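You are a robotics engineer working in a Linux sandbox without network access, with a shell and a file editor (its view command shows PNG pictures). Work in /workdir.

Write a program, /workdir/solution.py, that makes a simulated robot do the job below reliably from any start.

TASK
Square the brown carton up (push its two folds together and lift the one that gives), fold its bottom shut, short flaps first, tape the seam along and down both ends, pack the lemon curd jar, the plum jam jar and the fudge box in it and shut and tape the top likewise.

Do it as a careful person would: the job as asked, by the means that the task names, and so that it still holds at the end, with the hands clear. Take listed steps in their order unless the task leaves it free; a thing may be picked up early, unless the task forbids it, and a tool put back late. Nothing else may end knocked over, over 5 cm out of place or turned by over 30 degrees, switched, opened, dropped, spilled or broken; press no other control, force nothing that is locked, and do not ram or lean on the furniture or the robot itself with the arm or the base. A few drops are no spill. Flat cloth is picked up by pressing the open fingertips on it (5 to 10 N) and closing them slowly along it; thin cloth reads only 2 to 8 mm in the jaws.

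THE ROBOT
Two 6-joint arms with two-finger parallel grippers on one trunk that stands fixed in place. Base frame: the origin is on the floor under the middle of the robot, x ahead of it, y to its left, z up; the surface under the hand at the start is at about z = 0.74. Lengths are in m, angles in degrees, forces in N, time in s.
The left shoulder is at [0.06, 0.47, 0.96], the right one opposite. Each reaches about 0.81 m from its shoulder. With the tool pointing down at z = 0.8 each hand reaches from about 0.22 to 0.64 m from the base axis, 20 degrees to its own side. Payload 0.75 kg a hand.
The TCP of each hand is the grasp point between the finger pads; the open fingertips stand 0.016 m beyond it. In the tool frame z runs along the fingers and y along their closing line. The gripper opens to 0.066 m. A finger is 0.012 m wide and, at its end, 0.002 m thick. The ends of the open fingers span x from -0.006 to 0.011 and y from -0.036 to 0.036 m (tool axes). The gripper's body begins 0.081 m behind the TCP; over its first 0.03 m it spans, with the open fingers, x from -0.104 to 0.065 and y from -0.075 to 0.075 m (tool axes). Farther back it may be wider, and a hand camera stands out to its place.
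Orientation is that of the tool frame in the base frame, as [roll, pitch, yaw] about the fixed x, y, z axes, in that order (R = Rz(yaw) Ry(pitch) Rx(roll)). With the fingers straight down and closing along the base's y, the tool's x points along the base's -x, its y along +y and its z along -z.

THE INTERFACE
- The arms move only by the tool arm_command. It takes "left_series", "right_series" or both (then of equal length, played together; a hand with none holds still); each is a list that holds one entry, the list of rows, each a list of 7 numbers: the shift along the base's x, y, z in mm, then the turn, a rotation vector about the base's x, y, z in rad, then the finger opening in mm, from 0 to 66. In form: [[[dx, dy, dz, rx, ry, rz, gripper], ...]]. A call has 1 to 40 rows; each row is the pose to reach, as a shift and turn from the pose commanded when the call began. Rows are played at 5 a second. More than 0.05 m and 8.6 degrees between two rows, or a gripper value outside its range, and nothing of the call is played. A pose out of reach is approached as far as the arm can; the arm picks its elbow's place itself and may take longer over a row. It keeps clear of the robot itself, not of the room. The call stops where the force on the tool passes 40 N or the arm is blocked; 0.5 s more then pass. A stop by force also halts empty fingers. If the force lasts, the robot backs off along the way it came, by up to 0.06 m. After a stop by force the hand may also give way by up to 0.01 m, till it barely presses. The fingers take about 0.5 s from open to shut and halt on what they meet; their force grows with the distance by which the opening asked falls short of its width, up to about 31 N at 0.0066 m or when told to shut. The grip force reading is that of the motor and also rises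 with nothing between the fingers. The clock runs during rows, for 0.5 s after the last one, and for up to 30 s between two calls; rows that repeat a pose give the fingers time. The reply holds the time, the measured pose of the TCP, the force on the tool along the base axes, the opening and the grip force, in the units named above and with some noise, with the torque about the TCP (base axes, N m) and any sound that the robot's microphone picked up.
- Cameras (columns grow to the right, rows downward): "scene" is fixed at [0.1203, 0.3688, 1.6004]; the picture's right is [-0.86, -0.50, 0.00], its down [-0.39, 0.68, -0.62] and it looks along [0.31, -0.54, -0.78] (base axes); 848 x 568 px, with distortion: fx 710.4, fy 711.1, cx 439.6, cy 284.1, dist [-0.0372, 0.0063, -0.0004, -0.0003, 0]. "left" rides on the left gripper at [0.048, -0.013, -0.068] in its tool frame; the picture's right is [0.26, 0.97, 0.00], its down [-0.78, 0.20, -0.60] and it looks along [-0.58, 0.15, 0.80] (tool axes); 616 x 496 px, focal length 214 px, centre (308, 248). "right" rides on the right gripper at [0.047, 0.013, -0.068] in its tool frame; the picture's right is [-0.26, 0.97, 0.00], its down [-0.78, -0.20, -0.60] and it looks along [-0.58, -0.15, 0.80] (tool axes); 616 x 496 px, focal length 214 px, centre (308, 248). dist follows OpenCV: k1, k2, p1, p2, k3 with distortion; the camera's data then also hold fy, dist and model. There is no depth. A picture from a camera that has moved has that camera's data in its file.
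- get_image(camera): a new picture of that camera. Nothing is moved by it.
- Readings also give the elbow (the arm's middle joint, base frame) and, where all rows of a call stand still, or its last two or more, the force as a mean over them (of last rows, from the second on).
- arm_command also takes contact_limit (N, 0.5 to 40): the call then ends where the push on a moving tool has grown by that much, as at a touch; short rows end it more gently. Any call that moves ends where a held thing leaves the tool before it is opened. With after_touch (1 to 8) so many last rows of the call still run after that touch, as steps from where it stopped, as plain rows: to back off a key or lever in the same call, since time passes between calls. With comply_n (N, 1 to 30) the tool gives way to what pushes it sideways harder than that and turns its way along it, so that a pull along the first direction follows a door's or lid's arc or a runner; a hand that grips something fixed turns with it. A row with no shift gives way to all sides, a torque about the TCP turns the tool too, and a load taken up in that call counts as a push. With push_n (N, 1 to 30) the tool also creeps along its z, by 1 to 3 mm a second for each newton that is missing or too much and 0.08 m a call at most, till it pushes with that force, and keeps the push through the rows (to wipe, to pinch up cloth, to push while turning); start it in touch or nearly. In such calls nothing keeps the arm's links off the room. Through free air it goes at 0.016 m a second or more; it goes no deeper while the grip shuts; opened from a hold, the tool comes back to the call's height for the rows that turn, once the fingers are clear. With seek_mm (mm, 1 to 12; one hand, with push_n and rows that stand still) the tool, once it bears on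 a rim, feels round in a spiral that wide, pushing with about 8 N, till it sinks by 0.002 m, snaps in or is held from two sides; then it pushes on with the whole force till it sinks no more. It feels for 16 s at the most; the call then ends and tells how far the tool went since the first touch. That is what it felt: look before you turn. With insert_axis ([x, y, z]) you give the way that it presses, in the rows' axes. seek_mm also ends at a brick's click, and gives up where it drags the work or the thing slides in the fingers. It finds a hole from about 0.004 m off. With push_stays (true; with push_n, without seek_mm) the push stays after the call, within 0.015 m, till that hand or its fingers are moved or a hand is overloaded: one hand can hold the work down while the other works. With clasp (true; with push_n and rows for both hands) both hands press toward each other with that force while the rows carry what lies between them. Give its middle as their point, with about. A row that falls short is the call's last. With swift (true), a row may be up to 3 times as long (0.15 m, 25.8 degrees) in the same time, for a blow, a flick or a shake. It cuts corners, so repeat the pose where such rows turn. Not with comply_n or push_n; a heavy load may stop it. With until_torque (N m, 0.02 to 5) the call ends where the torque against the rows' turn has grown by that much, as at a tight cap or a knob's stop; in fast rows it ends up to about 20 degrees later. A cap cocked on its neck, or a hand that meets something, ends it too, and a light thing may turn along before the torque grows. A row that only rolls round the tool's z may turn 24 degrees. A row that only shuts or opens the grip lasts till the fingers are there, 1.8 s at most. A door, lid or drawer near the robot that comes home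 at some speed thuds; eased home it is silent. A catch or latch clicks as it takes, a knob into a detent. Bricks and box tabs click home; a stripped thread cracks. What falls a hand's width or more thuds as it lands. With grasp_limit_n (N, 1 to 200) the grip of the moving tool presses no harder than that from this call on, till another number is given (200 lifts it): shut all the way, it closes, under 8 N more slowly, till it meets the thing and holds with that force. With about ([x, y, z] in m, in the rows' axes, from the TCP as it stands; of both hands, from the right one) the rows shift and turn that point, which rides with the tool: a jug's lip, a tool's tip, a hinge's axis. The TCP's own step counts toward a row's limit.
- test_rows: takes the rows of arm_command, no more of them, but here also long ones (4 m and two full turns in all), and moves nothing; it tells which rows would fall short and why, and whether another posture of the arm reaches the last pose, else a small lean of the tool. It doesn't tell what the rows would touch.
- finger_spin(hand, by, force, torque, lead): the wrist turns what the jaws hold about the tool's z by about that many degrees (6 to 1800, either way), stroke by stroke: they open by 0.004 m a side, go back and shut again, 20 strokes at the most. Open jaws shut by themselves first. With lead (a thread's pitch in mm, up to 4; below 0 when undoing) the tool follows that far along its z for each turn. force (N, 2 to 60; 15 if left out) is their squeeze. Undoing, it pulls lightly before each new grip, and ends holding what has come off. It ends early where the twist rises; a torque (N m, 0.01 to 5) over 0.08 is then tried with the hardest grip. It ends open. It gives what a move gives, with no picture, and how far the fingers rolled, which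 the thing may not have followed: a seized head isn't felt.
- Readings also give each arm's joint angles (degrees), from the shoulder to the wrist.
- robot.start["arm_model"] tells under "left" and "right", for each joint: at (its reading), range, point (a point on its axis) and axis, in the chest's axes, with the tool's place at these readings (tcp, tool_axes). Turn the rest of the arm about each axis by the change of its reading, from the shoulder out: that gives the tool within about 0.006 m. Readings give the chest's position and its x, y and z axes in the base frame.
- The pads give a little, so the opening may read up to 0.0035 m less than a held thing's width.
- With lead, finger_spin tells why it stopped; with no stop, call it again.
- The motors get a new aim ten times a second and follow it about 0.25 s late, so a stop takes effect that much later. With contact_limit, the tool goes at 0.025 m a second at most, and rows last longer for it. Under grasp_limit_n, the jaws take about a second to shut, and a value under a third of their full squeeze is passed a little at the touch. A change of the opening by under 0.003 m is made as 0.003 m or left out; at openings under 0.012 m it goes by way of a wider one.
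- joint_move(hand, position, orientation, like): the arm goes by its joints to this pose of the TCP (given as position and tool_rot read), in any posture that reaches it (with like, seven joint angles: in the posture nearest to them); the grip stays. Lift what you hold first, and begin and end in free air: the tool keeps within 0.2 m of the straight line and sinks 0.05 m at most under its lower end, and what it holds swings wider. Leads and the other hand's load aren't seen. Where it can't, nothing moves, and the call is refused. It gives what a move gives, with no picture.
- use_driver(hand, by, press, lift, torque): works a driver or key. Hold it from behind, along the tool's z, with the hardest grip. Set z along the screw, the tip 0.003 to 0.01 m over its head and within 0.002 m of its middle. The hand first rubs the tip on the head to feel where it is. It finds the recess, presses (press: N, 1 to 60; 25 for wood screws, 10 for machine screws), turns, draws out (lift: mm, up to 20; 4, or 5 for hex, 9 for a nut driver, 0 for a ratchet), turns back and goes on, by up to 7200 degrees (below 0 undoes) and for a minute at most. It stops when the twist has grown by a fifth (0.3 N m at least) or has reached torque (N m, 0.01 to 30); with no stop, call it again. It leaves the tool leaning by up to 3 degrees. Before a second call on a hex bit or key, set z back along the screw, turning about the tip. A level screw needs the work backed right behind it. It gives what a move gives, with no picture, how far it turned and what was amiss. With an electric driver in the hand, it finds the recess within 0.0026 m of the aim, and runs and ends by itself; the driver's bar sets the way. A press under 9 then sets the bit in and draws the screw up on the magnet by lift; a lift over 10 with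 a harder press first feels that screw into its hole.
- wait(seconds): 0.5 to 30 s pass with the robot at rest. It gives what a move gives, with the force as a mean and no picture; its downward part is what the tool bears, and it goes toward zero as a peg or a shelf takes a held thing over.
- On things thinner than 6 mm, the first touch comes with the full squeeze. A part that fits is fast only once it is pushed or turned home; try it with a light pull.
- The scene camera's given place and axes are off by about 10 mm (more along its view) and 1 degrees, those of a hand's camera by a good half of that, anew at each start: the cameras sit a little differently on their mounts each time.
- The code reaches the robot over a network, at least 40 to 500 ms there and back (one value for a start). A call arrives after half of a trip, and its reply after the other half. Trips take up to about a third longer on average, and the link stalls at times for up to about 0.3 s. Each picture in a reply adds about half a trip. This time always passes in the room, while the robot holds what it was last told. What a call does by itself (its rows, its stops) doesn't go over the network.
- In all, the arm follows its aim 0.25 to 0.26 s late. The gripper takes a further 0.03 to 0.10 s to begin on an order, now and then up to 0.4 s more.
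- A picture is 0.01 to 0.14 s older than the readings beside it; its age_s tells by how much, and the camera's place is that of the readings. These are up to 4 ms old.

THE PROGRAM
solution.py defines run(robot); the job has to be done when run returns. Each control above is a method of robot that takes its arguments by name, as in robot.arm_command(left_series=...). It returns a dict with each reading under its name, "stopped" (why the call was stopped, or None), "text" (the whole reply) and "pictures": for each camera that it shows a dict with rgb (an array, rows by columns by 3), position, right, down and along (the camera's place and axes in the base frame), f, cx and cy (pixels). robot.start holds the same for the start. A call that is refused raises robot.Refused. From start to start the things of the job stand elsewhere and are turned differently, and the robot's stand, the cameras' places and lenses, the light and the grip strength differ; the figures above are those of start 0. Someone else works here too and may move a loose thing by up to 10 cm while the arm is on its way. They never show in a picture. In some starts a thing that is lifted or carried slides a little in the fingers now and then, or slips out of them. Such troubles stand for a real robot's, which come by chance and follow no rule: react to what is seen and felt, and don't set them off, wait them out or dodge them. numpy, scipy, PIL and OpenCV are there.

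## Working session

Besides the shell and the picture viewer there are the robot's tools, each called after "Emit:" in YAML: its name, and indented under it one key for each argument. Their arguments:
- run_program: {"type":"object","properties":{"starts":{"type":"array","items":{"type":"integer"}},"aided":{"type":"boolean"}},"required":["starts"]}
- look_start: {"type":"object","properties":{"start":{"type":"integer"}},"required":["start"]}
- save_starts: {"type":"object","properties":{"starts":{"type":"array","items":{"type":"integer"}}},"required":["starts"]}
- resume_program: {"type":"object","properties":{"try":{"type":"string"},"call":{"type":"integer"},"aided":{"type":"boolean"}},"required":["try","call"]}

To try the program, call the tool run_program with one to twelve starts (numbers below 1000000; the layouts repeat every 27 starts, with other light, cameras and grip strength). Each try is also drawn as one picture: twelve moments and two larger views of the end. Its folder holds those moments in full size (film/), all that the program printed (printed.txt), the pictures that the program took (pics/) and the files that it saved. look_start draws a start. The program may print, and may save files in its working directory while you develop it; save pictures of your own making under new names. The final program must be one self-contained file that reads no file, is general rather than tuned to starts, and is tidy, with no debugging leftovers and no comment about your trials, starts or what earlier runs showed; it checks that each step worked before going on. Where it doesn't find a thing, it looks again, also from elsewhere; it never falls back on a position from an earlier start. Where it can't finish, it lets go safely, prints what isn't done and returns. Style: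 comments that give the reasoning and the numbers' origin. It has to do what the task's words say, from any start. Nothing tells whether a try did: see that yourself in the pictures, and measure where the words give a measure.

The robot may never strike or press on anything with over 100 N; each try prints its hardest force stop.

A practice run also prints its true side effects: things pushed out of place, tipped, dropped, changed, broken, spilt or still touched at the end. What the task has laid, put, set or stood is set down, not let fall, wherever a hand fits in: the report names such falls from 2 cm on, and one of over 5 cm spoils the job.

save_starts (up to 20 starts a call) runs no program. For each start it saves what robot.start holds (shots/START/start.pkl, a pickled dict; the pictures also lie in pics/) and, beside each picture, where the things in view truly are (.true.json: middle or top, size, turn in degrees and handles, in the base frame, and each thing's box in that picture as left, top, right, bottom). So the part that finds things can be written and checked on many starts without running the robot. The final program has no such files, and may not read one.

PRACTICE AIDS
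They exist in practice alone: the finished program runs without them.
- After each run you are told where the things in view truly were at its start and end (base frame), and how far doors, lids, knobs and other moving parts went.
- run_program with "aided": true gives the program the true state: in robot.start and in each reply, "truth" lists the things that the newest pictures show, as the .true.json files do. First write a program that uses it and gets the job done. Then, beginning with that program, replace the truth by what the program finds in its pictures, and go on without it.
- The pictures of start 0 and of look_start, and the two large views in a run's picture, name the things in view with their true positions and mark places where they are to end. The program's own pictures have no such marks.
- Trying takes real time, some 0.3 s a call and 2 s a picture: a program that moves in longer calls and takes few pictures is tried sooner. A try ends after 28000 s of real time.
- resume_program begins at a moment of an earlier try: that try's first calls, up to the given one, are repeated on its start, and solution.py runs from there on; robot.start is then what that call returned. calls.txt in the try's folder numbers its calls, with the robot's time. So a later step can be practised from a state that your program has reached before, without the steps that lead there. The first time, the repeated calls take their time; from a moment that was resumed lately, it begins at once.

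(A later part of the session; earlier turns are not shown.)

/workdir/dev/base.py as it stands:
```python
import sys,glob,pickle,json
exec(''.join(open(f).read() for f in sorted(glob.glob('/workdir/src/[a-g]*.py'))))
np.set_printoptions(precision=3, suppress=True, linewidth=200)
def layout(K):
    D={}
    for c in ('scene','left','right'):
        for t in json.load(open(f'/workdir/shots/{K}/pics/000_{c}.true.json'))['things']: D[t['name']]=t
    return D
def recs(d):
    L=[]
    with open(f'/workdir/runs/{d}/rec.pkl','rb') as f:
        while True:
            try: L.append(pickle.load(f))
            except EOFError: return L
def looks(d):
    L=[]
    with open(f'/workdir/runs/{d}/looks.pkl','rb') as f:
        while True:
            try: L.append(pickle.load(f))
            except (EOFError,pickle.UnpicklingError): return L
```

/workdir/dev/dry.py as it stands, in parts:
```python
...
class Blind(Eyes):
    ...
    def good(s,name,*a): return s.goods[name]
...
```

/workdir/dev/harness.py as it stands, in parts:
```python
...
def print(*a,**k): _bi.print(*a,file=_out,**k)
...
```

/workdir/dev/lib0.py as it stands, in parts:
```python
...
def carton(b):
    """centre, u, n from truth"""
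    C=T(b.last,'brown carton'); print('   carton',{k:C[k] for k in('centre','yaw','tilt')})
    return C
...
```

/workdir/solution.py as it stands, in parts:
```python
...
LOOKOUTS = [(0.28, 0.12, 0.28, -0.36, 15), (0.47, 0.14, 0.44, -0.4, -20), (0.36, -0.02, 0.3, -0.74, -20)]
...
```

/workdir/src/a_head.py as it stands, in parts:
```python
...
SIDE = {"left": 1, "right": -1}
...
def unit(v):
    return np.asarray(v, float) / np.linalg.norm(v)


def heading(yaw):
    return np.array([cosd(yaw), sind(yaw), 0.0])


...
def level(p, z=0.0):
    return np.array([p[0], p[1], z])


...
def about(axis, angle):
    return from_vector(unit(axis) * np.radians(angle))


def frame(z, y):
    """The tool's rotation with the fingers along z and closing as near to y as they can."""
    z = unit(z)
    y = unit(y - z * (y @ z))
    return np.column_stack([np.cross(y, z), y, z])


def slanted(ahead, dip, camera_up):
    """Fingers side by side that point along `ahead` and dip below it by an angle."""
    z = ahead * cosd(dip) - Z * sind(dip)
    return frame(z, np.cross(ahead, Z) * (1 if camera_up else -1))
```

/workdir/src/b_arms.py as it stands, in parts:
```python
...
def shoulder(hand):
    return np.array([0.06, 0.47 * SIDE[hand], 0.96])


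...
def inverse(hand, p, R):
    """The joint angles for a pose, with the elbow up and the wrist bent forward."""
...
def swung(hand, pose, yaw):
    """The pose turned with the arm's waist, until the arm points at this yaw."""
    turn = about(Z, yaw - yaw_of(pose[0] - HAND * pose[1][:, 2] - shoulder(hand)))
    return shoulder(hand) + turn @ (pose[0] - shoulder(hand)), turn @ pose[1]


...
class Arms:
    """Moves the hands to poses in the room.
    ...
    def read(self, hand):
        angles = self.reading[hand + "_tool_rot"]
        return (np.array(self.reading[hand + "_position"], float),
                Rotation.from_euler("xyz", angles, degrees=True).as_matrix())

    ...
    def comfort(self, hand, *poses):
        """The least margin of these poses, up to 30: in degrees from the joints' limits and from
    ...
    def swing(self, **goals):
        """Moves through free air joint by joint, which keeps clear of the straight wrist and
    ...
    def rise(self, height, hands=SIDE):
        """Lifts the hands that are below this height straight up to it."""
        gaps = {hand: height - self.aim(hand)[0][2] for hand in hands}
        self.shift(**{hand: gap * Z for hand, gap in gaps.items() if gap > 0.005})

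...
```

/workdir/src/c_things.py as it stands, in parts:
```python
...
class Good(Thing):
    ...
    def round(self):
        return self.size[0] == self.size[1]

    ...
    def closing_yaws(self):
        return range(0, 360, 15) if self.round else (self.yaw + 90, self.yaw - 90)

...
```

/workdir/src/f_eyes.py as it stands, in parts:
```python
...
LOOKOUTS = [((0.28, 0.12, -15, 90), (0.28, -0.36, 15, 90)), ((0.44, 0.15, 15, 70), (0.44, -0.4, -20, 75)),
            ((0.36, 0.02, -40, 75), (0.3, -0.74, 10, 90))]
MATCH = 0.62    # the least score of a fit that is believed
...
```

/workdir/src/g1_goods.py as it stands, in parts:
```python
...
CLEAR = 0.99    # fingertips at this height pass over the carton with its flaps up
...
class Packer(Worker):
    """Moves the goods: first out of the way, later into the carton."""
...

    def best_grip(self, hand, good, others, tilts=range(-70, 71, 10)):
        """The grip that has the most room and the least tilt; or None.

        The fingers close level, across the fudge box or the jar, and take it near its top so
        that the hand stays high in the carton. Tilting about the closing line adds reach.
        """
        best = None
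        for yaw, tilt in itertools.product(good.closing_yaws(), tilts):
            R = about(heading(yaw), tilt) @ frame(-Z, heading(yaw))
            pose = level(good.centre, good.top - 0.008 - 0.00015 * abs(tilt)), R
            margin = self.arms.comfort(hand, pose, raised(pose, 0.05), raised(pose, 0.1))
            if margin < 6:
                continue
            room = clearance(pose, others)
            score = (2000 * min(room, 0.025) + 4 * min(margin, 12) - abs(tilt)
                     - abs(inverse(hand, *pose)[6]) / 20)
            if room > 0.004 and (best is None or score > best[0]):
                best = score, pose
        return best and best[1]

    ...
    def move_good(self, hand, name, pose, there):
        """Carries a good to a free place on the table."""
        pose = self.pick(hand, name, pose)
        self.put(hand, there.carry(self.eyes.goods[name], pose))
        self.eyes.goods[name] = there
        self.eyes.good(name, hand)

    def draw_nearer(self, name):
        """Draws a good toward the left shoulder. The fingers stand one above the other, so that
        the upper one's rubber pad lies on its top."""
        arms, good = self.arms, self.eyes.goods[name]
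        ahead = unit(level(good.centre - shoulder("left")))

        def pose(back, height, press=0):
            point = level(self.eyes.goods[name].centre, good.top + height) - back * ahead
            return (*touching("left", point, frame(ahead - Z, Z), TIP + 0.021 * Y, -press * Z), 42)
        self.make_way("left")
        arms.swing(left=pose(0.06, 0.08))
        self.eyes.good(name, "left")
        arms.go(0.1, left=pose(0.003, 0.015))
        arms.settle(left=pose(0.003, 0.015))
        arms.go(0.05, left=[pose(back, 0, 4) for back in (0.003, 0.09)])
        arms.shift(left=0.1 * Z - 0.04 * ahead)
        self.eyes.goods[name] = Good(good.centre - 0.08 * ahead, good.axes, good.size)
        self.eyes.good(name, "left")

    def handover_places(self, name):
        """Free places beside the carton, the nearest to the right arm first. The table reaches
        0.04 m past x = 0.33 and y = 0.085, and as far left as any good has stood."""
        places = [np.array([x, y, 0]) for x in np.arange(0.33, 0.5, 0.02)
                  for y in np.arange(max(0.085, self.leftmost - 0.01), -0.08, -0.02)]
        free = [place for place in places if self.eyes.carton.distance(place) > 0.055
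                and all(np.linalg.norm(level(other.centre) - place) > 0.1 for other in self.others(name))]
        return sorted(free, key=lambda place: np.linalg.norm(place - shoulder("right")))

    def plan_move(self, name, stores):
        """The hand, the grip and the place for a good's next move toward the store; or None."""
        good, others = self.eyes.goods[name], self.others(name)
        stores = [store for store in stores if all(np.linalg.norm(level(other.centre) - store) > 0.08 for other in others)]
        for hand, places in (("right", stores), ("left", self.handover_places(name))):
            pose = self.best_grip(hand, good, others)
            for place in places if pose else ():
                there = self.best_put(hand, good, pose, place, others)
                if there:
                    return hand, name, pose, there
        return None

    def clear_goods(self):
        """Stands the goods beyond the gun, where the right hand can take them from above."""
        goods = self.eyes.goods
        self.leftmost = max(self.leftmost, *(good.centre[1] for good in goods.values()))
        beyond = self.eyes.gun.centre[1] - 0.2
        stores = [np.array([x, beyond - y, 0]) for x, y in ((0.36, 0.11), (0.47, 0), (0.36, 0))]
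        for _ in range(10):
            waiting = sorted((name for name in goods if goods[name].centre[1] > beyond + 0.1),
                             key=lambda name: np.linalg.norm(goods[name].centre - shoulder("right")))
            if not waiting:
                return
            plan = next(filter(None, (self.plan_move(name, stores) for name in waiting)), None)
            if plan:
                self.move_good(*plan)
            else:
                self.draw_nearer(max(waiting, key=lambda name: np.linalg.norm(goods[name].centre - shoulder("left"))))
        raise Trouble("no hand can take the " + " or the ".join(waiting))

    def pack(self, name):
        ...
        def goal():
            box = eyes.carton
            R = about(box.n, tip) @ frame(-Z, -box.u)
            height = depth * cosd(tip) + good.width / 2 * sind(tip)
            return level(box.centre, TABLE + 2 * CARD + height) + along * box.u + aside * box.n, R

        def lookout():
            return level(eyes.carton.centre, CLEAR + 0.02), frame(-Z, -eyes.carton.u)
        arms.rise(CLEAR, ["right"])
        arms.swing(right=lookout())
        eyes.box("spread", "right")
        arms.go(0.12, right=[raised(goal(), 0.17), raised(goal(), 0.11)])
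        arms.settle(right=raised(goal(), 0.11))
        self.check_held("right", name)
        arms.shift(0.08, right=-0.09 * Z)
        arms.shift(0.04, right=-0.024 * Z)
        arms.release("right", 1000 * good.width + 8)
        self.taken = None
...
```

```bash
cd /workdir && cat src/g3_folder.py src/g4_taper.py src/g5_job.py
```

```text
class Folder(Worker):
    """Folds the flaps. A fingertip's place is given as s, inward from a flap's hinge, and its
    height above that; its force as a push inward and a press down."""

    @staticmethod
    def fold_arc(moment, angles=(0, 20, 45, 70, 90), radii=(0.056,) * 5):
        """Places and forces of a fingertip that folds a flap."""
        return [(r * sind(a), r * cosd(a) + 0.002, (moment / r * min(1, a / 20) + 1) * cosd(a),
                 (moment / r + 2) * sind(a)) for a, r in zip(angles, radii)]

    def creasing(self, hand, top, inward, s, height, opening=66, push=0.0, press=0.0):
        """The inner fingertip at a short flap, the other one behind it. The tool leans along the
        hinge as far as the arm needs to reach."""
        box = self.eyes.carton
        R = frame(-Z + 0.18 * inward + (0.15 if top == BOTTOM_UP else 0.55) * box.n, -box.u)
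        point = level(box.centre, top - CARD + height) + (s - LENGTH / 2) * inward
        tip = TIP + Y * np.sign(R[:, 1] @ inward) * opening / 2000
        return (*touching(hand, point, R, tip, push * inward - press * Z), opening)

    def crease(self, top, ends, holding=None):
        """Folds short flaps down and pinches them against their walls, so that they stay shut
        by themselves: a long flap jams on one that has sprung back by more than 9 degrees.

        `ends` gives each creasing hand's way into the carton. `holding(s, height, push, press)`
        is the left hand's pose where it folds the other flap just level and keeps it there.
        """
        arms = self.arms

        def poses(s, height, push=0.0, press=0.0, opening=66):
            return {hand: self.creasing(hand, top, inward, s, height, opening, push, press)
                    for hand, inward in ends.items()}

        way = [(-0.025, 0.055, 0, 0)] + self.fold_arc(SHORT_MOMENT, radii=(0.055,) * 3 + (0.052, 0.045))
        arms.go(0.07, **together([dict(poses(*step), **({"left": holding(*step)} if holding else {}))
                                  for step in way]))
        arms.go(0.06, **poses(0.042, -0.028, press=6, opening=60))
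        for s, opening in ((0.03, 40), (0.02, 26), (0.014, 19), (0.01, 14)):
            arms.go(0.03, hold=1, **poses(s, -0.028, press=6, opening=opening))
        arms.go(0.08, **poses(0.04, -0.022, press=4, opening=60))
        arms.go(0.15, **together([poses(0.04, 0.04), poses(-0.03, 0.11)]))

    def crease_bottom(self):
        def ends():
            return {hand: side * self.eyes.carton.u for hand, side in SIDE.items()}
        self.arms.swing(**{hand: self.creasing(hand, BOTTOM_UP, inward, -0.04, 0.11) for hand, inward in ends().items()})
        self.eyes.box("bottom up", "left", "right")
        self.crease(BOTTOM_UP, ends())
        self.eyes.box("creased", "left", "right")

    def across(self, top, s, height, dip, push=0.0, press=0.0, yaw=0):
        """The left fingertips, side by side, at the left long flap. They stay on the near half of
        the carton, since the tape starts at the far end."""
        box = self.eyes.carton
        point = level(box.centre, top + height) + ((WIDTH + CARD) / 2 - s) * box.n - 0.04 * box.u
        R = slanted(about(Z, yaw) @ -box.n, dip, True)
        return (*touching("left", point, R, EDGE, -push * box.n - press * Z), 50 + yaw / 2)

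    def on_seam(self, top, height=0.0, press=12):
        """One left fingertip on each long flap, and the camera looking along the seam."""
        return self.across(top, (WIDTH + CARD) / 2 + 0.004, height, 28, press=press, yaw=30)

    def straddling(self, top, along, s, height, push=0.0, press=0.0):
        """The right hand's upper fingertip at the right long flap. When that flap is shut, the
        lower one lies on the wall and backs the carton against the left hand."""
        box = self.eyes.carton
        point = level(box.centre, top + height) + (s - (WIDTH + CARD) / 2) * box.n + along * box.u
        R = frame(box.n * cosd(50) - Z * sind(50), box.n)
        return (*touching("right", point, R, TIP + 0.033 * Y, push * box.n - press * Z), 66)

    def take_over_seam(self, top, along):
        """With both long flaps down, the left hand slides on over the seam and keeps them so."""
        self.arms.go(0.08, left=[self.across(top, 0.058, 0.008, 28, press=3), self.on_seam(top, 0.008, 3),
                                 self.on_seam(top, 0.002)])
        self.arms.go(right=[self.straddling(top, along, 0.02, 0.03), self.straddling(top, along, -0.06, 0.11)])

    def shut_bottom(self):
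        """Both long flaps are folded at once, since the empty carton would tip under one push."""
        arms, top = self.arms, BOTTOM_UP
        arms.swing(left=self.across(top, -0.07, 0.1, 35), right=self.straddling(top, -0.04, -0.06, 0.11))
        self.eyes.box("creased", "left", "right")
        for way in ([(-0.03, 0.06, 0, 0)], self.fold_arc(LONG_MOMENT, radii=(0.058, 0.059, 0.061, 0.057, 0.054))):
            arms.go(0.06, left=[self.across(top, s, height, 35, push, press) for s, height, push, press in way],
                    right=[self.straddling(top, -0.04, *step) for step in way])
        self.take_over_seam(top, -0.04)
        self.eyes.box("taped", "left", "right")

    def spreading(self, s, height, push=0.0, press=0.0):
        """Each hand's outer fingertip at a long top flap; here s and the push count outward."""
        box, poses = self.eyes.carton, {}
        for hand, side in SIDE.items():
            R = frame(-Z + (0.45 * box.u - 0.55 * box.n if hand == "left" else 0.3 * box.n), box.n)
            point = level(box.centre, UPRIGHT + height) + (WIDTH / 2 + s) * side * box.n - 0.02 * box.u
            poses[hand] = (*touching(hand, point, R, TIP - 0.033 * side * Y, push * side * box.n - press * Z), 66)
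        return poses

    def spread_long_flaps(self):
        """Folds both long top flaps outward at once; they rest 55 degrees out, which lets the
        gripper's camera and mount come down far enough to set the goods on the floor."""
        self.arms.swing(**self.spreading(-0.02, 0.14))
        self.eyes.box("upright", "left", "right")
        way = [(-0.02, 0.11), (-0.02, 0.055)] + self.fold_arc(LONG_MOMENT, (0, 20, 45, 70, 90, 105), (0.055,) * 6)
        way += [(0.055, 0.01), (0.04, 0.05), (0.03, 0.15)]
        self.arms.go(0.08, **together([self.spreading(*step) for step in way]))
        self.eyes.box("spread", "left", "right")

    def shut_top(self):
        """The goods leave room to crease only the far short flap; the left hand keeps the near one
        down, one fingertip by its hinge, until the right long flap lies over both."""
        arms, eyes, top = self.arms, self.eyes, UPRIGHT

        def holding(s, height, push=0.0, press=0.0):
            box = eyes.carton
            point = level(box.centre, top - CARD + height) + (1.2 * s - LENGTH / 2) * box.u + 0.035 * box.n
            return (*touching("left", point, slanted(-box.n, 70, True), EDGE - 0.024 * Y,
                              push * box.u - 1.5 * press * Z), 44)

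        arms.swing(**self.spreading(0.03, 0.15))
        eyes.box("spread", "left", "right")
        arms.swing(left=holding(-0.035, 0.14), right=self.creasing("right", top, -eyes.carton.u, -0.04, 0.14))
        self.crease(top, {"right": -eyes.carton.u}, holding)
        arms.swing(right=self.straddling(top, 0.02, -0.1, 0.12))
        eyes.box("half shut", "right")
        lead_in = [(-0.095, 0.025, 0, 0), (-0.045, 0.042, 2, 0)]
        way = lead_in + self.fold_arc(LONG_MOMENT, radii=(0.058, 0.059, 0.061, 0.055, 0.05))
        arms.go(0.06, right=[self.straddling(top, 0.02, *step) for step in way])
        arms.go(left=[holding(0.045, 0.04), holding(0.045, 0.14)])
        # The right hand pushes back as hard as the left one pushes: where the carton gives way,
        # the fingertip comes down too near the hinge to fold the flap.
        arms.swing(left=self.across(top, -0.115, 0.1, 35))
        way = lead_in + self.fold_arc(LONG_MOMENT, radii=(0.058, 0.059, 0.061, 0.061, 0.058))
        arms.go(0.06, left=[self.across(top, s, height, 35, push, press) for s, height, push, press in way],
                right=[self.straddling(top, 0.02, 0.05, 0.002, step[2], 7) for step in way])
        self.take_over_seam(top, 0.02)
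        eyes.box("shut", "left", "right")


class Taper(Folder):
    """Works the tape gun with the right hand while the left one keeps the flaps down. The roller's
    place is given along the seam, from its middle, and by its height above the carton's top."""

    WALL = (LENGTH + CARD) / 2 + ROLLER_RADIUS    # how far along the roller is on an end wall
    home = None    # where the gun lay
    top, lead = 0, np.zeros(3)

    @staticmethod
    def gun_pose(gun, lean, skew):
        axes = about(Z, gun.yaw + skew)
        return gun.centre + gun.axes @ GUN_GRIP, axes @ frame(X * sind(lean) - Z * cosd(lean), -Y)

    def gun_way(self, gun):
        """How far the tool leans toward the roller, and is turned off the handle's line.

        Lifted, the gun's weight turns it in the pads until it hangs 47 degrees from the fingers.
        So they lean as near to that as the wrist and the camera's mount (40 degrees) allow.
        """
        def score(way):
            pose = self.gun_pose(gun, *way)
            return min(self.arms.comfort("right", pose, raised(pose, 0.04)), 12) + way[0] / 10 - abs(way[1]) / 3
        return max(itertools.product(range(10, 41, 5), (0, -5, 5, -10, 10)), key=score)

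    def over_gun(self, pose, height):
        """A pose above the gun, with the wrist on the same side of straight as for the grip."""
        def tipped(angle):
            return pose[0] + height * Z, about(-pose[1][:, 1], angle) @ pose[1]
        return tipped(max(range(0, 31, 5), key=lambda a: min(self.arms.comfort("right", tipped(a)), 12) - a / 100))

    def fetch_gun(self):
        """Takes the gun by the front of its handle."""
        arms, eyes = self.arms, self.eyes
        arms.swing(right=(*self.over_gun(self.gun_pose(eyes.gun, *self.gun_way(eyes.gun)), 0.15), 56))
        way = self.gun_way(eyes.gun_on_table())
        arms.swing(right=raised(self.gun_pose(eyes.gun, *way), 0.04))
        pose = self.gun_pose(eyes.gun_on_table(), *way)
        arms.settle(right=raised(pose, 0.035))
        arms.shift(0.08, right=-0.035 * Z)
        arms.settle(1, right=pose)
        # A light grip lets the gun turn all the way now, rather than later on the carton.
        arms.grip("right", 15)
        if not 15 < arms.width("right") < 28:
            raise Trouble("the fingers missed the gun's handle")
        self.home = self.home or eyes.gun
        arms.go(0.1, right=raised(pose, 0.04))
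        arms.swing(right=self.over_gun(pose, 0.14))
        arms.grip("right")
        arms.swing(right=self.over_gun(pose, 0.28))
        hanging = about(Y, -47) @ np.diag([1, -1, -1])
        eyes.gun_grip = hanging @ -GUN_GRIP + 0.01 * X, hanging
        eyes.gun_in_hand()

    def return_gun(self):
        """Lays the gun down where it was: the roller first, then the handle."""
        arms, eyes = self.arms, self.eyes
        pose = self.gun_pose(self.home, *self.gun_way(self.home))
        arms.error["right"] = 0 * Z, np.eye(3)
        arms.swing(right=swung("right", arms.aim("right"), yaw_of(pose[0] - shoulder("right"))))
        arms.swing(right=self.over_gun(pose, 0.28))
        arms.swing(right=raised(pose, 0.04))
        arms.shift(0.04, right=-0.046 * Z)
        arms.release("right", 50)
        eyes.gun, self.home = self.home, None
        arms.shift(0.1, right=0.046 * Z)
        arms.swing(right=self.over_gun(pose, 0.15))
        eyes.gun_on_table()

    def rolling(self, along, height, lean, push=0.0, press=0.0, aside=0.0):
        """The pose that has the roller's axis at a place in the seam's plane and the handle
        leaning toward the robot, with the gun's weight and a force at the roller made up for."""
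        box, (offset, turn) = self.eyes.carton, self.eyes.gun_grip
        roller = level(box.centre, self.top + height) + along * box.u + aside * box.n
        ahead = box.u * sind(lean) - Z * cosd(lean)
        axes = np.column_stack([ahead, np.cross(-box.n, ahead), -box.n])
        centre = roller - axes @ ROLLER
        R = axes @ turn.T
        p, force = centre - R @ offset, push * box.u - press * Z
        moment = np.cross(roller - p, force) + np.cross(centre - p, GUN_WEIGHT * Z)
        R = from_vector(box.n * (moment @ box.n) / PAD_STIFFNESS) @ R
        return loaded("right", p, R, force + GUN_WEIGHT * Z, moment)

    def roller(self):
        """Where the roller's axis is: along the seam, aside of it and above it."""
        box, (offset, turn), (p, R) = self.eyes.carton, self.eyes.gun_grip, self.arms.pose("right")
        return box.axes.T @ (p + R @ (offset + turn @ ROLLER) - level(box.centre, self.top))

    def correct(self, miss):
        self.arms.correct("right", self.eyes.carton.axes @ miss)

    def roll(self, along, height, lean, push=0.0, press=0.0):
        """One step. The roller sits 0.2 m out on a soft wrist and trails its command by up to
        0.02 m, so the next command makes up for that wherever it is free to move."""
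        free = np.array([not push, True, not press])
        place = (along, 0, height) + self.lead * free
        self.arms.go(0.04, right=self.rolling(place[0], place[2], lean, push, press, place[1]))
        miss = ((along, 0, height) - self.roller()) * free
        self.lead = np.clip(self.lead + 0.7 * miss, -0.012, 0.012)
        return np.abs(miss).max()

    def steer(self, *step):
        for _ in range(4):
            if self.roll(*step) < 0.004:
                break

    def sight_roller(self):
        """Holds the roller before the left camera, to see where it truly is."""
        self.lead = np.zeros(3)
        for height in (0.042, 0.03):
            self.steer(0.04, height, 10)
            miss = self.eyes.roller()
            if miss is not None:
                self.arms.correct("right", miss)
        if miss is None:
            raise Trouble("the gun's roller is not to be seen")

    def follow_strip(self, start, end):
        """Steers by the tape that has just been laid; tells whether there is any."""
        aside = self.eyes.strip(self.top, start, end)
        if aside is not None:
            self.correct((aside - self.roller()[1]) * Y)
        return aside is not None

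    def roll_on_top(self, *steps):
        for along, lean in steps:
            self.roll(along, ROLLER_RADIUS, lean, 0, 4)
            self.correct(np.clip(ROLLER_RADIUS - self.roller()[2], -0.004, 0.004) * Z)

    def start_strip(self):
        """Up the far wall and onto the top, as far as the left hand allows."""
        self.sight_roller()
        self.roll(self.WALL + 0.018, 0.03, 10)
        self.steer(self.WALL + 0.012, -0.052, 10)
        # The tape's end takes only under about 5 N; after that a light push keeps it laying.
        for height, push in ((-0.052, 3.5), (-0.04, 3.5), (-0.02, 1.5), (0, 1.5), (0.014, 1.5)):
            self.roll(self.WALL, height, 10, -push)
        # Tape is not laid across a gap, so the roller lands just behind each edge.
        self.lead[0] = 0
        self.roll(LENGTH / 2 - 0.002, ROLLER_RADIUS, 13, 0, 2)
        self.roll_on_top((LENGTH / 2 - 0.012, 15), (0.07, 20), (0.04, 25))
        return self.follow_strip(0.1, 0.065)

    def finish_strip(self):
        arms, top = self.arms, self.top
        # The tape now holds the flaps, so the left hand can get off the seam.
        arms.go(0.08, left=[self.on_seam(top, 0.02, 0), self.across(top, 0.02, 0.02, 28),
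                            self.across(top, 0.02, 0, 28, press=14)])
        self.roll_on_top((0.01, 32), (-0.02, 38), (-0.05, 43), (-0.08, 48), (-0.098, 50))
        # Leaning by 50 degrees, the gun's side plate clears the edge all the way down the wall.
        self.roll(-self.WALL + 0.003, 0.002, 50, 0, 2)
        self.steer(-self.WALL - 0.002, -0.004, 50)
        for height in (-0.01, -0.025, -0.04, -0.055):
            self.roll(-self.WALL, height, 50, 2.5)
        # Tipping the gun toward the wall brings the blade onto the tape.
        arms.sounds.clear()
        for lean in (42, 36, 30, 24):
            self.roll(-self.WALL, -0.055, lean, 1)
            if "snap" in arms.sounds:
                break
        arms.go(0.08, right=[self.rolling(-0.16, -0.02, 45), self.rolling(-0.19, 0.08, 45)])

    def tape(self, top):
        """One strip: up the far wall, along the seam and down the near wall."""
        arms, self.top = self.arms, top + 0.002
        self.fetch_gun()
        arms.go(left=self.on_seam(self.top))
        self.eyes.box(self.eyes.carton.state, "left")
        # The gun is turned to its work out on the right, where it meets nothing.
        beside = self.rolling(0.06, 0.05, 10, aside=-0.12)
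        arms.swing(right=swung("right", beside, -10))
        arms.swing(right=beside)
        self.eyes.gun_in_hand()
        arms.go(0.1, right=self.rolling(0.04, 0.05, 10))
        if not self.start_strip():
            raise Trouble("the tape did not take")
        self.finish_strip()
        arms.go(0.12, right=self.rolling(-0.05, 0.12, 30, aside=-0.2))
        arms.go(left=[self.across(self.top, 0.02, 0.04, 28), self.across(self.top, -0.05, 0.13, 30)])
        self.return_gun()


class Job:
    """Takes the step that the carton's state calls for, until it is packed and shut."""

    def __init__(self, robot):
        self.arms = arms = Arms(robot)
        self.eyes = eyes = Eyes(arms)
        self.packer, self.former, self.taper = Packer(arms, eyes), Former(arms, eyes), Taper(arms, eyes)
        self.openings = itertools.cycle((11, 9, 14))
        self.done = False

    def open_carton(self):
        self.packer.clear_goods()
        self.former.slide_flat()
        self.former.square_up(next(self.openings))

    def close_bottom(self):
        self.former.turn_to_work_place()
        self.taper.shut_bottom()
        self.taper.tape(BOTTOM_UP)

    def close_top(self):
        for name in PACKING:
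            if not self.eyes.goods[name].packed:
                self.packer.pack(name)
        self.taper.shut_top()
        self.taper.tape(UPRIGHT)
        self.done = True

    def step(self):
        {"flat": self.open_carton, "lying": self.former.stand_bottom_up, "bottom up": self.taper.crease_bottom,
         "creased": self.close_bottom, "taped": self.former.stand_on_end, "on end": self.former.stand_upright,
         "upright": self.taper.spread_long_flaps, "spread": self.close_top}[self.eyes.carton.state]()

    def let_go(self):
        """Sets down what the hands hold, and draws them back and up."""
        arms = self.arms
        self.packer.put_back()
        for hand in SIDE:
            if arms.holding[hand]:
                arms.release(hand)
        arms.shift(0.08, **{hand: -0.04 * arms.aim(hand)[1][:, 2] for hand in SIDE if arms.aim(hand)[0][2] < CLEAR})
        arms.rise(CLEAR + 0.04)

    def work(self):
        self.eyes.survey()
        troubles = 0
        while not self.done:
            before = self.eyes.carton.state
            try:
                self.step()
            except Trouble as trouble:
                print("Trouble:", trouble)
                troubles += 1
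                if troubles > 4 or before not in ("flat", "lying"):
                    raise
                self.let_go()
                self.eyes.look_over(sorted({before, self.eyes.carton.state}))
        self.arms.swing(**REST)


def run(robot):
    Job(robot).work()
```

```bash
cd /workdir && cat dev/spy.py dev/harness.py dev/dry.py dev/dry_patch.py dev/lk.py
```

```text
# ---- practice stand-in: seeing by truth, while collecting pictures
from scipy.optimize import least_squares
import pickle
np.set_printoptions(precision=3, suppress=True, linewidth=200)
def _T(L,name):
    for t in L:
        if t['name']==name: return t
def true_box(L):
    t=_T(L,'brown carton inside'); W={n:_T(L,'brown carton'+n) for n in ('',' back wall',' left wall',' right wall')}
    P={k:np.array(w['centre']) for k,w in W.items() if w}
    if ' left wall' in P and ' right wall' in P: d=P[' right wall']-P[' left wall']; c=(P[' right wall']+P[' left wall'])/2; yaw=yaw_of(d)
    elif '' in P and ' back wall' in P: c=(P['']+P[' back wall'])/2; yaw=W['']['yaw']
    elif t: c=np.array(t['top']); yaw=t['yaw']
    else: return None
    return c,yaw
def true_flat(L):
    t=_T(L,'brown carton')
    if t: return np.array(t['centre']),t['yaw']
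    t=_T(L,'brown carton inside'); return level(np.array(t['top'])+0.042*heading(t['yaw']+90),0.742),t['yaw']
def true_gun(L,guess):
    t=_T(L,'red tape gun')
    if t is None: return None
    c=np.array(t['centre']); hd=np.array(t['handles'][0])
    def res(v):
        G=from_vector(v)@guess
        return np.r_[(c+G@[-0.093,-0.0174,0]-hd)*2000,np.degrees(np.arccos(G[2,2]))-t['tilt'],np.hypot(G[0,0],G[1,0])*wrap(yaw_of(G[:,0])-t['yaw']),v*0.5]
    return c,from_vector(least_squares(res,np.zeros(3)).x)@guess
def true_state(L):
    o=''
    for t in L:
        n=t['name']
        if n=='brown carton': o+=f"C{t['centre']} y{t['yaw']:.0f} t{t['tilt']} "
        elif 'now' in t and abs(t['now'])>1 and ('flap' in n or 'left wall' in n): o+=''.join(w[0] for w in n.split()[2:])+f"={t['now']:.0f} "
    return o

# ---- practice tracing
import inspect,os
TRACE=set()
_init=Job.__init__
def _ini(s,robot):
    global JOB; JOB=s; _init(s,robot)
Job.__init__=_ini
def _stack(): return [f for f in inspect.stack(0) if isinstance(f.frame.f_locals.get('self'),(Worker,Job))]
def _truth():
    L=[]
    for T in REC.truths[::-1]: L+=[t for t in T if not _T(L,t['name'])]
    return L
def _draw(view,layers):
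    im=np.clip(view.rgb[:,:,::-1]*1.2,0,255).astype(np.uint8).copy()
    for colour,parts,hid in layers:
      mixes,normals=view.outline(parts+hid,len(parts))
      if len(mixes):
        px=view.pixels(view.local(mixes@np.vstack(parts+hid))); miss,plain=view.edges(colour,px,normals,3)
        for p,m,pl in zip(px,miss,plain):
            cv2.circle(im,tuple(np.round(p*16).astype(int)),18,(0,255,0) if abs(m)<2.5 else (0,0,255) if pl else (255,128,0),-1,cv2.LINE_AA,4)
    return im
_match=Eyes.match
def _spy(shape,guess,spread,views,*a):
    f=_match(shape,guess,spread,views,*a); st=inspect.stack(0); fn=[x.function for x in st[1:5]]; lc={}
    for x in st[1:5][::-1]: lc.update(x.frame.f_locals)
    tag='carton' if 'match_carton' in fn else 'good' if 'find_good' in fn else 'gun' if 'find_gun' in fn else fn[0]
    sub=lc['state'] if tag=='carton' else lc['name'] if tag=='good' else ''; L=_truth(); o=''
    g=f or max((Fit(shape,guess,spread,views,r) for r in (14,30,60)),key=lambda f:f.score); v=g.values
    try:
        if tag=='carton':
            W={n:_T(L,'brown carton'+n) for n in ('',' back wall',' left wall',' right wall')}; P={k:np.array(w['centre']) for k,w in W.items() if w}
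            c=(P['']+P[' back wall'])/2 if '' in P and ' back wall' in P else (P[' right wall']+P[' left wall'])/2
            yaw=yaw_of(P['']-P[' back wall'])+90 if sub=='on end' else yaw_of(P[' right wall']-P[' left wall']) if ' left wall' in P and ' right wall' in P else W['']['yaw']
            o=f"d{np.round(1000*(v[:2]-c[:2])).astype(int)} {wrap(v[2]-yaw,180):.1f} ang {np.round(v[3:]).astype(int)} | "+true_state(L)
        elif tag in('good','gun'):
            t=min((t for t in L if (sub[-3:] or 'gun') in t['name']),key=lambda t:np.linalg.norm(t['centre'][:2]-v[:2]))
            o=f"d{np.round(1000*(v[:2]-t['centre'][:2])).astype(int)} {0 if 'jar' in sub else wrap(v[2]-t['yaw'],180):.0f} tilt {t['tilt']} z {t['centre'][2]}"
    except Exception: pass
    print(f"[{REC.n}] {'look' if f else 'NO'} {tag} {sub} {''.join(x.hand[0] for x in views)} s{g.score:.2f} u{g.surprise:.0f}",np.round(v[:3],3) if tag in('carton','good','gun') else np.round(v*1000).astype(int),o)
    if 'pics' in TRACE or not f or f.score<0.75:
        os.makedirs('fit',exist_ok=True)
        cv2.imwrite(f"fit/{REC.n:03d}_{tag}_{sub.replace(' ','')}.jpg",np.hstack([_draw(x,shape(v)) for x in g.views[-6:]]))
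    return f
Eyes.match=staticmethod(_spy)
_play=Arms.play
def _traced(s,rows,**kw):
    st=_stack(); names=[f.function for f in st]; k=len(s.sounds)
    try: _play(s,rows,**kw)
    except Trouble as e:
        print(f'[{REC.n}] TROUBLE in',names[:3],st[0].lineno if st else '',e); raise
    finally:
        r=s.reading; L=r.get('truth',[]); T=JOB.taper
        if 'roll' in names[:1] and 'tape' in TRACE:
            p,R=s.pose('right'); g=true_gun(L,R@JOB.eyes.gun_grip[1]); b=true_box(L); lc=st[0].frame.f_locals
            o=f"[{REC.n}] {[round(float(lc[k])*m) for k,m in (('along',1e3),('height',1e3),('lean',1),('push',1),('press',1))]} est {np.round(T.roller()*1000).astype(int)}"
            if g and b:
                A=about(Z,JOB.eyes.carton.yaw+wrap(b[1]-JOB.eyes.carton.yaw,180))
                o+=f" true {np.round(A.T@(g[0]+g[1]@ROLLER-level(b[0],T.top))*1000).astype(int)} lean {np.degrees(np.arctan2(g[1][:,0]@A[:,0],-g[1][2,0])):.0f} box {np.round(A.T@(b[0]-JOB.eyes.carton.centre)*1000)[:2].astype(int)}"
            print(o,f"M {JOB.eyes.carton.n@r['right_moment']:.2f} q6 {r['right_joint angles'][5]:.0f}",*s.sounds[k:])
        elif TRACE&set(names):
            o=f"[{REC.n}] {names[0]}:{st[0].lineno} "
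            for h in rows: o+=f"{h[0]} {np.round(s.pose(h)[0]*1000).astype(int)} e{np.round((s.read(h)[0]-s.command[h][0])*1000).astype(int)} F{np.round(r[h+'_wrist_force']).astype(int)} w{s.width(h):.0f} "
            print(o,true_state(L),*s.sounds[k:])
        elif s.sounds[k:]: print(f'[{REC.n}] heard',names[:2],*s.sounds[k:])
Arms.play=_traced

# ---------------- practice harness (not part of the final program) ----------------
import pickle as _pk, builtins as _bi, traceback as _tb, os as _os
_out=open('out.txt','w',buffering=1)
def print(*a,**k): _bi.print(*a,file=_out,**k)
def _pack(r):
    r=dict(r)
    if 'pictures' in r: r['pictures']={c:dict(p,rgb=cv2.imencode('.png',p['rgb'],[cv2.IMWRITE_PNG_COMPRESSION,1])[1]) for c,p in r['pictures'].items()}
    return r
def _unpack(r):
    r=dict(r)
    if 'pictures' in r: r['pictures']={c:dict(p,rgb=cv2.imdecode(p['rgb'],1)) for c,p in r['pictures'].items()}
    return r
def _load(d):
    L=[]
    with open(d+'/rec.pkl','rb') as f:
        while True:
            try: L.append(_pk.load(f))
            except EOFError: return L
def _same(a,b):
    if isinstance(a,dict): return a.keys()==b.keys() and all(_same(a[k],b[k]) for k in a)
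    if isinstance(a,(str,bool)) or a is None: return a==b
    return np.shape(a)==np.shape(b) and np.allclose(a,b,atol=0.05)
class _Rec:
    def __init__(s,robot,resume):
        s.r=robot; s.Refused=robot.Refused; s.f=open('rec.pkl','wb'); s.n=0; s.old=[]; s.truths=[]
        s.start=robot.start
        if resume:
            s.old=_load('/workdir/runs/'+resume[0])[:resume[1]+1]; s.start=_unpack(s.old[0][2])
        _pk.dump(('start',{},_pack(s.start)),s.f)
    def __getattr__(s,name):
        def call(**kw):
            r=call0(**kw)
            if name!='get_image': s.truths=[]
            s.truths.append(r.get('truth',[])); return r
        def call0(**kw):
            s.n+=1
            if s.n<len(s.old):
                nm,k,r=s.old[s.n]
                if nm!=name: raise RuntimeError(f'replay differs at call {s.n}: {nm} / {name}')
                if not _same(k,kw): print(f'!! replay args differ at call {s.n}')
                _pk.dump((nm,k,r),s.f); s.f.flush()
                if s.n==len(s.old)-1: print('======== live from here')
                return _unpack(r)
            try: r=getattr(s.r,name)(**kw)
            except s.Refused as e:
                s.n-=1; print('REFUSED',name,e); raise
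            _pk.dump((name,kw,_pack(r)),s.f); s.f.flush()
            return r
        return call
_run=run
def run(robot):
    global REC
    REC=_Rec(robot,RESUME)
    try: _run(REC)
    except SystemExit: pass
    except Exception: print(_tb.format_exc()); _bi.print(_tb.format_exc().splitlines()[-1])
    print('END',JOB.done,JOB.arms.reading['time'],JOB.arms.offsets)
# dry.py layouts... : kinematic dry run with a perfect robot and blind eyes
exec(open('/workdir/dev/base.py').read())
import inspect,collections
class Mock:
    class Refused(Exception): pass
    def __init__(s,K):
        s.start=pickle.load(open(f'/workdir/shots/{K}/start.pkl','rb')); s.r={k:v for k,v in s.start.items() if k!='pictures'}; s.t=0; s.n=0; s.worst={}; s.q={}
    def arm_command(s,**kw):
        st=[f for f in inspect.stack(0) if isinstance(f.frame.f_locals.get('self'),(Worker,Job,Eyes))]; where='<'.join(f'{f.function}:{f.lineno}' for f in st[:2]); s.r=dict(s.r); s.n+=1
        for h in SIDE:
            if h+'_series' not in kw: continue
            p0=np.array(s.r[h+'_position']); R0=Rotation.from_euler('xyz',s.r[h+'_tool_rot'],degrees=True).as_matrix(); rows=np.array(kw[h+'_series'][0]); pp,Rp=p0,R0
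            for row in rows:
                p,R=p0+row[:3]/1000,from_vector(row[3:6])@R0
                assert np.linalg.norm(p-pp)<0.0501 and np.linalg.norm(to_vector(R@Rp.T))<0.1501 and 0<=row[6]<=66,where
                pp,Rp=p,R; m=J.arms.comfort(h,(p,R))
                if m<5: s.worst[h[0]+' '+where]=round(min(m,s.worst.get(h[0]+' '+where,99)))
            w=row[6]
            if w==0 and 'grasp_limit_n' in kw: w=next((1000*J.eyes.goods[f.frame.f_locals['name']].width if f.function=='pick' else 21 for f in st if f.function in('pick','fetch_gun')),3); s.q[h]=w
            elif w==0: w=s.q.get(h,0)
            else: s.q[h]=0
            s.r[h+'_position']=p; s.r[h+'_tool_rot']=Rotation.from_matrix(R).as_euler('xyz',degrees=True); s.r[h+'_gripper_width']=w/1000
        s.t+=len(rows)/5+0.7; s.r.update(text='heard: snap, rip',stopped=None,time=s.t); return s.r
    def wait(s,**kw): return s.r
    def get_image(s,camera): return {'pictures':{camera:None}}
class Blind(Eyes):
    def survey(s):
        for l in LOOKOUTS: s.look_from(l)
        D=layout(K)
        for n,t in zip(PACKING,('fudge box','lemon curd jar','plum jam jar')): s.goods[n]=Good(D[t]['centre'],D[t]['yaw'],D[t]['size'])
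        t=D.get('red tape gun',{'centre':[0.5,-0.6,0.769],'yaw':0}); s.gun=Thing(t['centre'],t['yaw'])
        t=D['brown carton inside']; s.carton=Carton(level(np.array(t['top'])+0.042*heading(t['yaw']+90)+0.075*heading(t['yaw'])),t['yaw'])
    def box(s,state,*h): s.carton.state=state; s.carton.flaps=STATES[state][2]; s.carton.angle=STATES[state][1]; return s.carton
    def good(s,name,*a): return s.goods[name]
    def gun_on_table(s): return s.gun
    def gun_in_hand(s): pass
    def roller(s): return 0*Z
    def strip(s,*a): return 0
    def tape_on(s,*a): return 1
    def look_over(s,*a): raise SystemExit
Eyes=Blind
_T0=Trouble
exec(open('/workdir/dev/dry_patch.py').read())
ALL=collections.defaultdict(list)
for K in (range(27) if sys.argv[1]=='all' else sys.argv[1:]):
    rob=Mock(K); J=Job(rob)
    try: J.work()
    except BaseException as e:
        import traceback; print(K,'FAILED',traceback.format_exc()[-500:] if not isinstance(e,SystemExit) else '')
    for k,v in rob.worst.items(): ALL[k].append((K,v))
    print(K,round(rob.t),rob.n,end='; ')
print()
for k,v in ALL.items(): print(k,v if len(v)<6 else (len(v),min(x[1] for x in v)))
import re as _re
_src=open('/workdir/src/g2_former.py').read().replace('< span - 0.006','< span + 1').replace('abs(span() - half) > 0.01','False').replace('half = span()','pass')
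exec(compile(_src,'former','exec'))
# lk.py RUN out cols scale n1[:cam] ... : montage of looks by call number
exec(open('/workdir/dev/base.py').read())
sys.path.insert(0,'/workdir/dev'); from mont import mont
L=recs(sys.argv[1]); ims=[];lab=[]
for a in sys.argv[5:]:
    for i in (range(int(a.split('-')[0]),int(a.split('-')[1])+1) if '-' in a else [int(a)]):
        n,k,r=L[i]
        for c,p in r.get('pictures',{}).items():
            ims.append(cv2.imdecode(p['rgb'],1)[:,:,::-1].copy()); lab.append(f'{i} {c}')
mont(ims,sys.argv[2],int(sys.argv[3]),float(sys.argv[4]),labels=lab)
```

```bash
cd /workdir && cat dev/base.py && python3 dev/dry.py 8 26 16 25 && python3 - <<'E'
exec(open('/workdir/dev/base.py').read())
for K in (8,26,16,25):
    D=layout(K)
    print(K,{n:(np.round(D[n]['centre'][:2],2).tolist(),round(D[n]['yaw'])) for n in D if any(w in n for w in('fudge box','jam jar','curd jar','gun','leaflet','inside')) and 'lid' not in n})
E
```

```text
import sys,glob,pickle,json
exec(''.join(open(f).read() for f in sorted(glob.glob('/workdir/src/[a-g]*.py'))))
np.set_printoptions(precision=3, suppress=True, linewidth=200)
def layout(K):
    D={}
    for c in ('scene','left','right'):
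        for t in json.load(open(f'/workdir/shots/{K}/pics/000_{c}.true.json'))['things']: D[t['name']]=t
    return D
def recs(d):
    L=[]
    with open(f'/workdir/runs/{d}/rec.pkl','rb') as f:
        while True:
            try: L.append(pickle.load(f))
            except EOFError: return L
def looks(d):
    L=[]
    with open(f'/workdir/runs/{d}/looks.pkl','rb') as f:
        while True:
            try: L.append(pickle.load(f))
            except (EOFError,pickle.UnpicklingError): return L
8 631 292; 26 656 312; 16 653 307; 25 580 271; 
l look_from:829<work:1752 [('8', 3), ('26', 3), ('16', 3), ('25', 3)]
l draw_nearer:1101<clear_goods:1146 [('8', -7), ('26', 1)]
l draw_nearer:1103<clear_goods:1146 [('8', -6), ('26', 1)]
l draw_nearer:1105<clear_goods:1146 [('8', -8), ('26', -7)]
l draw_nearer:1106<clear_goods:1146 [('8', -7), ('26', -7)]
l pick:1044<move_good:1086 [('8', -2), ('26', -2), ('16', 5)]
r pack:1171<close_top:1731 [('25', 1)]
r pack:1172<close_top:1731 [('25', 1)]Traceback (most recent call last):
  File "<stdin>", line 4, in <module>
KeyError: 'centre'
```

```bash
cd /workdir && python3 - <<'E'
exec(open('/workdir/dev/base.py').read())
for K in range(27):
    D=layout(K)
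    print(K,{n[:5]:(np.round(D[n].get('centre',D[n].get('top'))[:2],2).tolist(),round(D[n].get('yaw',0))) for n in D if any(w in n for w in('fudge box','jam jar','curd jar','gun','inside')) and 'lid' not in n})
class A: offsets={h:np.zeros(7) for h in SIDE}
for lk in LOOKOUTS:
    for hand,(x,y,yaw,dip) in zip(SIDE,lk):
        pose=(np.array([x, y, 1.11]), slanted(heading(yaw), dip, False))
        print(hand,Arms.comfort(A,hand,pose),np.round(inverse(hand,*pose)))
E
```

```text
0 {'lemon': ([0.31, 0.04], 162), 'brown': ([0.36, -0.12], -110), 'plum ': ([0.56, 0.13], -64), 'fudge': ([0.43, 0.21], -163)}
1 {'lemon': ([0.29, 0.13], 56), 'brown': ([0.39, -0.06], -94), 'plum ': ([0.57, 0.07], -2), 'fudge': ([0.52, 0.19], 19), 'red t': ([0.46, -0.5], 31)}
2 {'lemon': ([0.33, 0.07], -86), 'brown': ([0.41, -0.24], -100), 'plum ': ([0.44, 0.0], -6), 'fudge': ([0.42, 0.1], -56), 'red t': ([0.48, -0.61], -5)}
3 {'lemon': ([0.38, -0.05], -82), 'brown': ([0.47, -0.27], -95), 'plum ': ([0.5, 0.04], -117), 'fudge': ([0.31, 0.05], 42), 'red t': ([0.47, -0.61], -2)}
4 {'lemon': ([0.32, 0.18], -136), 'brown': ([0.31, -0.16], -44), 'plum ': ([0.39, 0.09], 77), 'fudge': ([0.46, 0.23], 36), 'red t': ([0.42, -0.47], 20)}
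5 {'lemon': ([0.35, 0.12], 63), 'brown': ([0.39, -0.2], -57), 'plum ': ([0.6, 0.08], 133), 'fudge': ([0.33, 0.01], 115), 'red t': ([0.46, -0.53], 28)}
6 {'lemon': ([0.57, 0.04], 60), 'brown': ([0.35, -0.16], -61), 'plum ': ([0.37, 0.11], -91), 'fudge': ([0.28, 0.08], 89)}
7 {'lemon': ([0.28, 0.2], 79), 'brown': ([0.37, -0.06], -90), 'plum ': ([0.36, 0.1], 18), 'fudge': ([0.46, 0.26], -24)}
8 {'lemon': ([0.43, 0.02], -168), 'brown': ([0.36, -0.16], -90), 'plum ': ([0.43, 0.11], 180), 'fudge': ([0.6, 0.03], -148)}
9 {'lemon': ([0.34, 0.06], -19), 'brown': ([0.35, -0.15], -77), 'plum ': ([0.46, 0.06], -75), 'fudge': ([0.5, 0.16], -50)}
10 {'lemon': ([0.45, 0.23], -110), 'brown': ([0.27, -0.11], -58), 'plum ': ([0.33, 0.16], 36), 'fudge': ([0.5, 0.11], 46)}
11 {'lemon': ([0.34, 0.16], 67), 'brown': ([0.45, -0.06], -88), 'plum ': ([0.69, 0.22], 40), 'fudge': ([0.56, 0.22], 90)}
12 {'lemon': ([0.31, 0.17], 22), 'brown': ([0.37, -0.1], -90), 'plum ': ([0.58, 0.12], -16), 'fudge': ([0.4, 0.08], 103)}
13 {'lemon': ([0.58, 0.04], 123), 'brown': ([0.43, -0.1], -91), 'plum ': ([0.3, 0.06], 7), 'fudge': ([0.46, 0.08], -31), 'red t': ([0.48, -0.55], 15)}
14 {'lemon': ([0.3, 0.11], -104), 'brown': ([0.4, -0.1], -60), 'plum ': ([0.6, 0.18], -116), 'fudge': ([0.48, 0.14], 82)}
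15 {'lemon': ([0.6, 0.17], -7), 'brown': ([0.42, -0.07], -125), 'plum ': ([0.31, 0.16], 52), 'fudge': ([0.5, 0.08], -19)}
16 {'lemon': ([0.66, 0.1], -22), 'brown': ([0.44, -0.09], -82), 'plum ': ([0.71, 0.21], -115), 'fudge': ([0.55, 0.1], -179)}
17 {'lemon': ([0.38, 0.16], -44), 'brown': ([0.32, -0.14], -105), 'plum ': ([0.38, 0.06], -90), 'fudge': ([0.61, 0.13], -30), 'red t': ([0.45, -0.51], 19)}
18 {'lemon': ([0.3, 0.16], 63), 'brown': ([0.31, -0.07], -97), 'plum ': ([0.64, 0.06], -89), 'fudge': ([0.43, 0.15], 65)}
19 {'lemon': ([0.49, -0.02], 147), 'brown': ([0.47, -0.22], -96), 'plum ': ([0.6, 0.06], 88), 'fudge': ([0.35, 0.02], 90)}
20 {'lemon': ([0.33, 0.06], -99), 'brown': ([0.38, -0.12], -84), 'plum ': ([0.3, 0.17], -125), 'fudge': ([0.56, 0.12], 162)}
21 {'lemon': ([0.33, -0.09], -69), 'brown': ([0.47, -0.14], -100), 'plum ': ([0.6, 0.03], -49), 'fudge': ([0.46, 0.04], 108)}
22 {'lemon': ([0.31, 0.14], 156), 'brown': ([0.37, -0.09], -75), 'plum ': ([0.53, 0.1], -154), 'fudge': ([0.43, 0.18], 88)}
23 {'lemon': ([0.3, 0.12], 153), 'brown': ([0.36, -0.05], -103), 'plum ': ([0.44, 0.2], -59), 'fudge': ([0.55, 0.12], -6)}
24 {'lemon': ([0.31, 0.17], 81), 'brown': ([0.32, -0.13], -92), 'plum ': ([0.59, -0.03], 49), 'fudge': ([0.46, 0.08], 105), 'red t': ([0.46, -0.49], 10)}
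25 {'lemon': ([0.46, 0.03], 92), 'brown': ([0.38, -0.29], -43), 'plum ': ([0.63, -0.04], -136), 'fudge': ([0.38, 0.05], -110), 'red t': ([0.44, -0.63], 30)}
26 {'lemon': ([0.35, 0.22], -124), 'brown': ([0.37, -0.07], -96), 'plum ': ([0.5, 0.13], -8), 'fudge': ([0.63, 0.08], 176), 'red t': ([0.44, -0.51], 10)}
left 22.725902166631144 [ 58.  12.   0.  65.  -0. 103.  43.]
right 26.81193433308843 [ 27. -21.   0. 102.  -0.  99.  12.]
left 16.733274104204554 [ 47.  23.   0.  50. -18.  97.  58.]
right 30 [15. -3.  0. 85. -9. 85. 35.]
left 2.8787955971956714 [ 58.  35.   0.  28.  -5. 102.  16.]
right 26.236799183430364 [-48.   1.   0.  79.   0. 100. -58.]
```

```bash
cd /workdir && python3 - <<'E'
import re
p='src/g1_goods.py'; s=open(p).read()
a=s.index('    def draw_nearer'); b=s.index('    def handover_places')
s=s[:a]+s[b:]
s=s.replace('''    def best_grip(self, hand, good, others, tilts=range(-70, 71, 10)):
        """The grip that has the most room and the least tilt; or None.

        The fingers close level, across the fudge box or the jar, and take it near its top so
        that the hand stays high in the carton. Tilting about the closing line adds reach.
        """
        best = None
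        for yaw, tilt in itertools.product(good.closing_yaws(), tilts):
            R = about(heading(yaw), tilt) @ frame(-Z, heading(yaw))
            pose = level(good.centre, good.top - 0.008 - 0.00015 * abs(tilt)), R
''','''    def best_grip(self, hand, good, others, tilts=range(-70, 71, 5), offset=0):
        """The grip that has the most room and the least tilt; or None.

        The fingers close level, across the fudge box or the jar, and take it near its top so
        that the hand stays high in the carton. Tilting about the closing line adds reach, and
        so does an offset from the fudge box's middle.
        """
        best = None
        for yaw, tilt in itertools.product(good.closing_yaws(), tilts):
            R = about(heading(yaw), tilt) @ frame(-Z, heading(yaw))
            point = good.centre - (0 if good.round else offset) * unit(level(R[:, 2]) + 1e-6)
            pose = level(point, good.top - 0.008 - 0.00015 * abs(tilt)), R
''')
s=s.replace('''    def plan_move(self, name, stores):''','''    def plan_move(self, name, stores, offset):''')
s=s.replace('''pose = self.best_grip(hand, good, others)
            for place''','''pose = self.best_grip(hand, good, others, offset=offset)
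            for place''')
s=s.replace('''            plan = next(filter(None, (self.plan_move(name, stores) for name in waiting)), None)
            if plan:
                self.move_good(*plan)
            else:
                self.draw_nearer(max(waiting, key=lambda name: np.linalg.norm(goods[name].centre - shoulder("left"))))
''','''            plans = (self.plan_move(name, stores, offset) for offset in (0, 0.015, 0.03) for name in waiting)
            plan = next(filter(None, plans), None)
            if not plan:
                break
            self.move_good(*plan)
''')
s=s.replace('''        arms.rise(CLEAR, ["right"])
        arms.swing(right=lookout())''','''        arms.swing(right=swung("right", lookout(), -10))
        arms.swing(right=lookout())''')
open(p,'w').write(s)
p='src/f_eyes.py'; s=open(p).read()
s=s.replace('(0.36, 0.02, -40, 75)','(0.35, 0.04, -40, 72)')
open(p,'w').write(s)
E
cat >> dev/dry_patch.py <<'E'
_mg=Packer.move_good
def _mg2(s,hand,name,pose,there):
    g=s.eyes.goods[name]; off=np.linalg.norm(level(pose[0]-g.centre))
    if off>0.005 or 'v' in os.environ.get('DRY',''): print(f'<{K} {hand} {name} off {off:.3f} tilt {np.degrees(np.arccos(-pose[1][2,2])):.0f} to {there.centre[:2]}>')
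    _mg(s,hand,name,pose,there)
import os
Packer.move_good=_mg2
E
DRY=v python3 dev/dry.py 8 26 16 25
```

```text
<8 right first jar off 0.000 tilt 15 to [ 0.36 -0.91]>
<8 right second jar off 0.000 tilt 40 to [ 0.47 -0.8 ]>
Trouble: no hand can take the fudge box
8 FAILED 
8 62 28; <26 left second jar off 0.000 tilt 0 to [0.33  0.108]>
<26 right second jar off 0.000 tilt 20 to [ 0.36  -0.816]>
<26 left first jar off 0.000 tilt 0 to [0.33  0.108]>
<26 right first jar off 0.000 tilt 20 to [ 0.47  -0.706]>
<26 left fudge box off 0.015 tilt 45 to [0.33  0.108]>
<26 right fudge box off 0.000 tilt 35 to [ 0.36  -0.706]>
26 645 308; <16 left fudge box off 0.000 tilt 20 to [0.33  0.061]>
<16 right fudge box off 0.000 tilt 15 to [ 0.36 -0.91]>
<16 left first jar off 0.000 tilt 45 to [0.33  0.061]>
<16 right first jar off 0.000 tilt 10 to [ 0.47 -0.8 ]>
<16 left second jar off 0.000 tilt 45 to [0.33  0.061]>
<16 right second jar off 0.000 tilt 10 to [ 0.36 -0.8 ]>
16 653 307; <25 right fudge box off 0.000 tilt 15 to [ 0.36  -0.941]>
<25 right first jar off 0.000 tilt 25 to [ 0.47  -0.831]>
<25 right second jar off 0.000 tilt 45 to [ 0.36  -0.831]>
25 578 271; 
```

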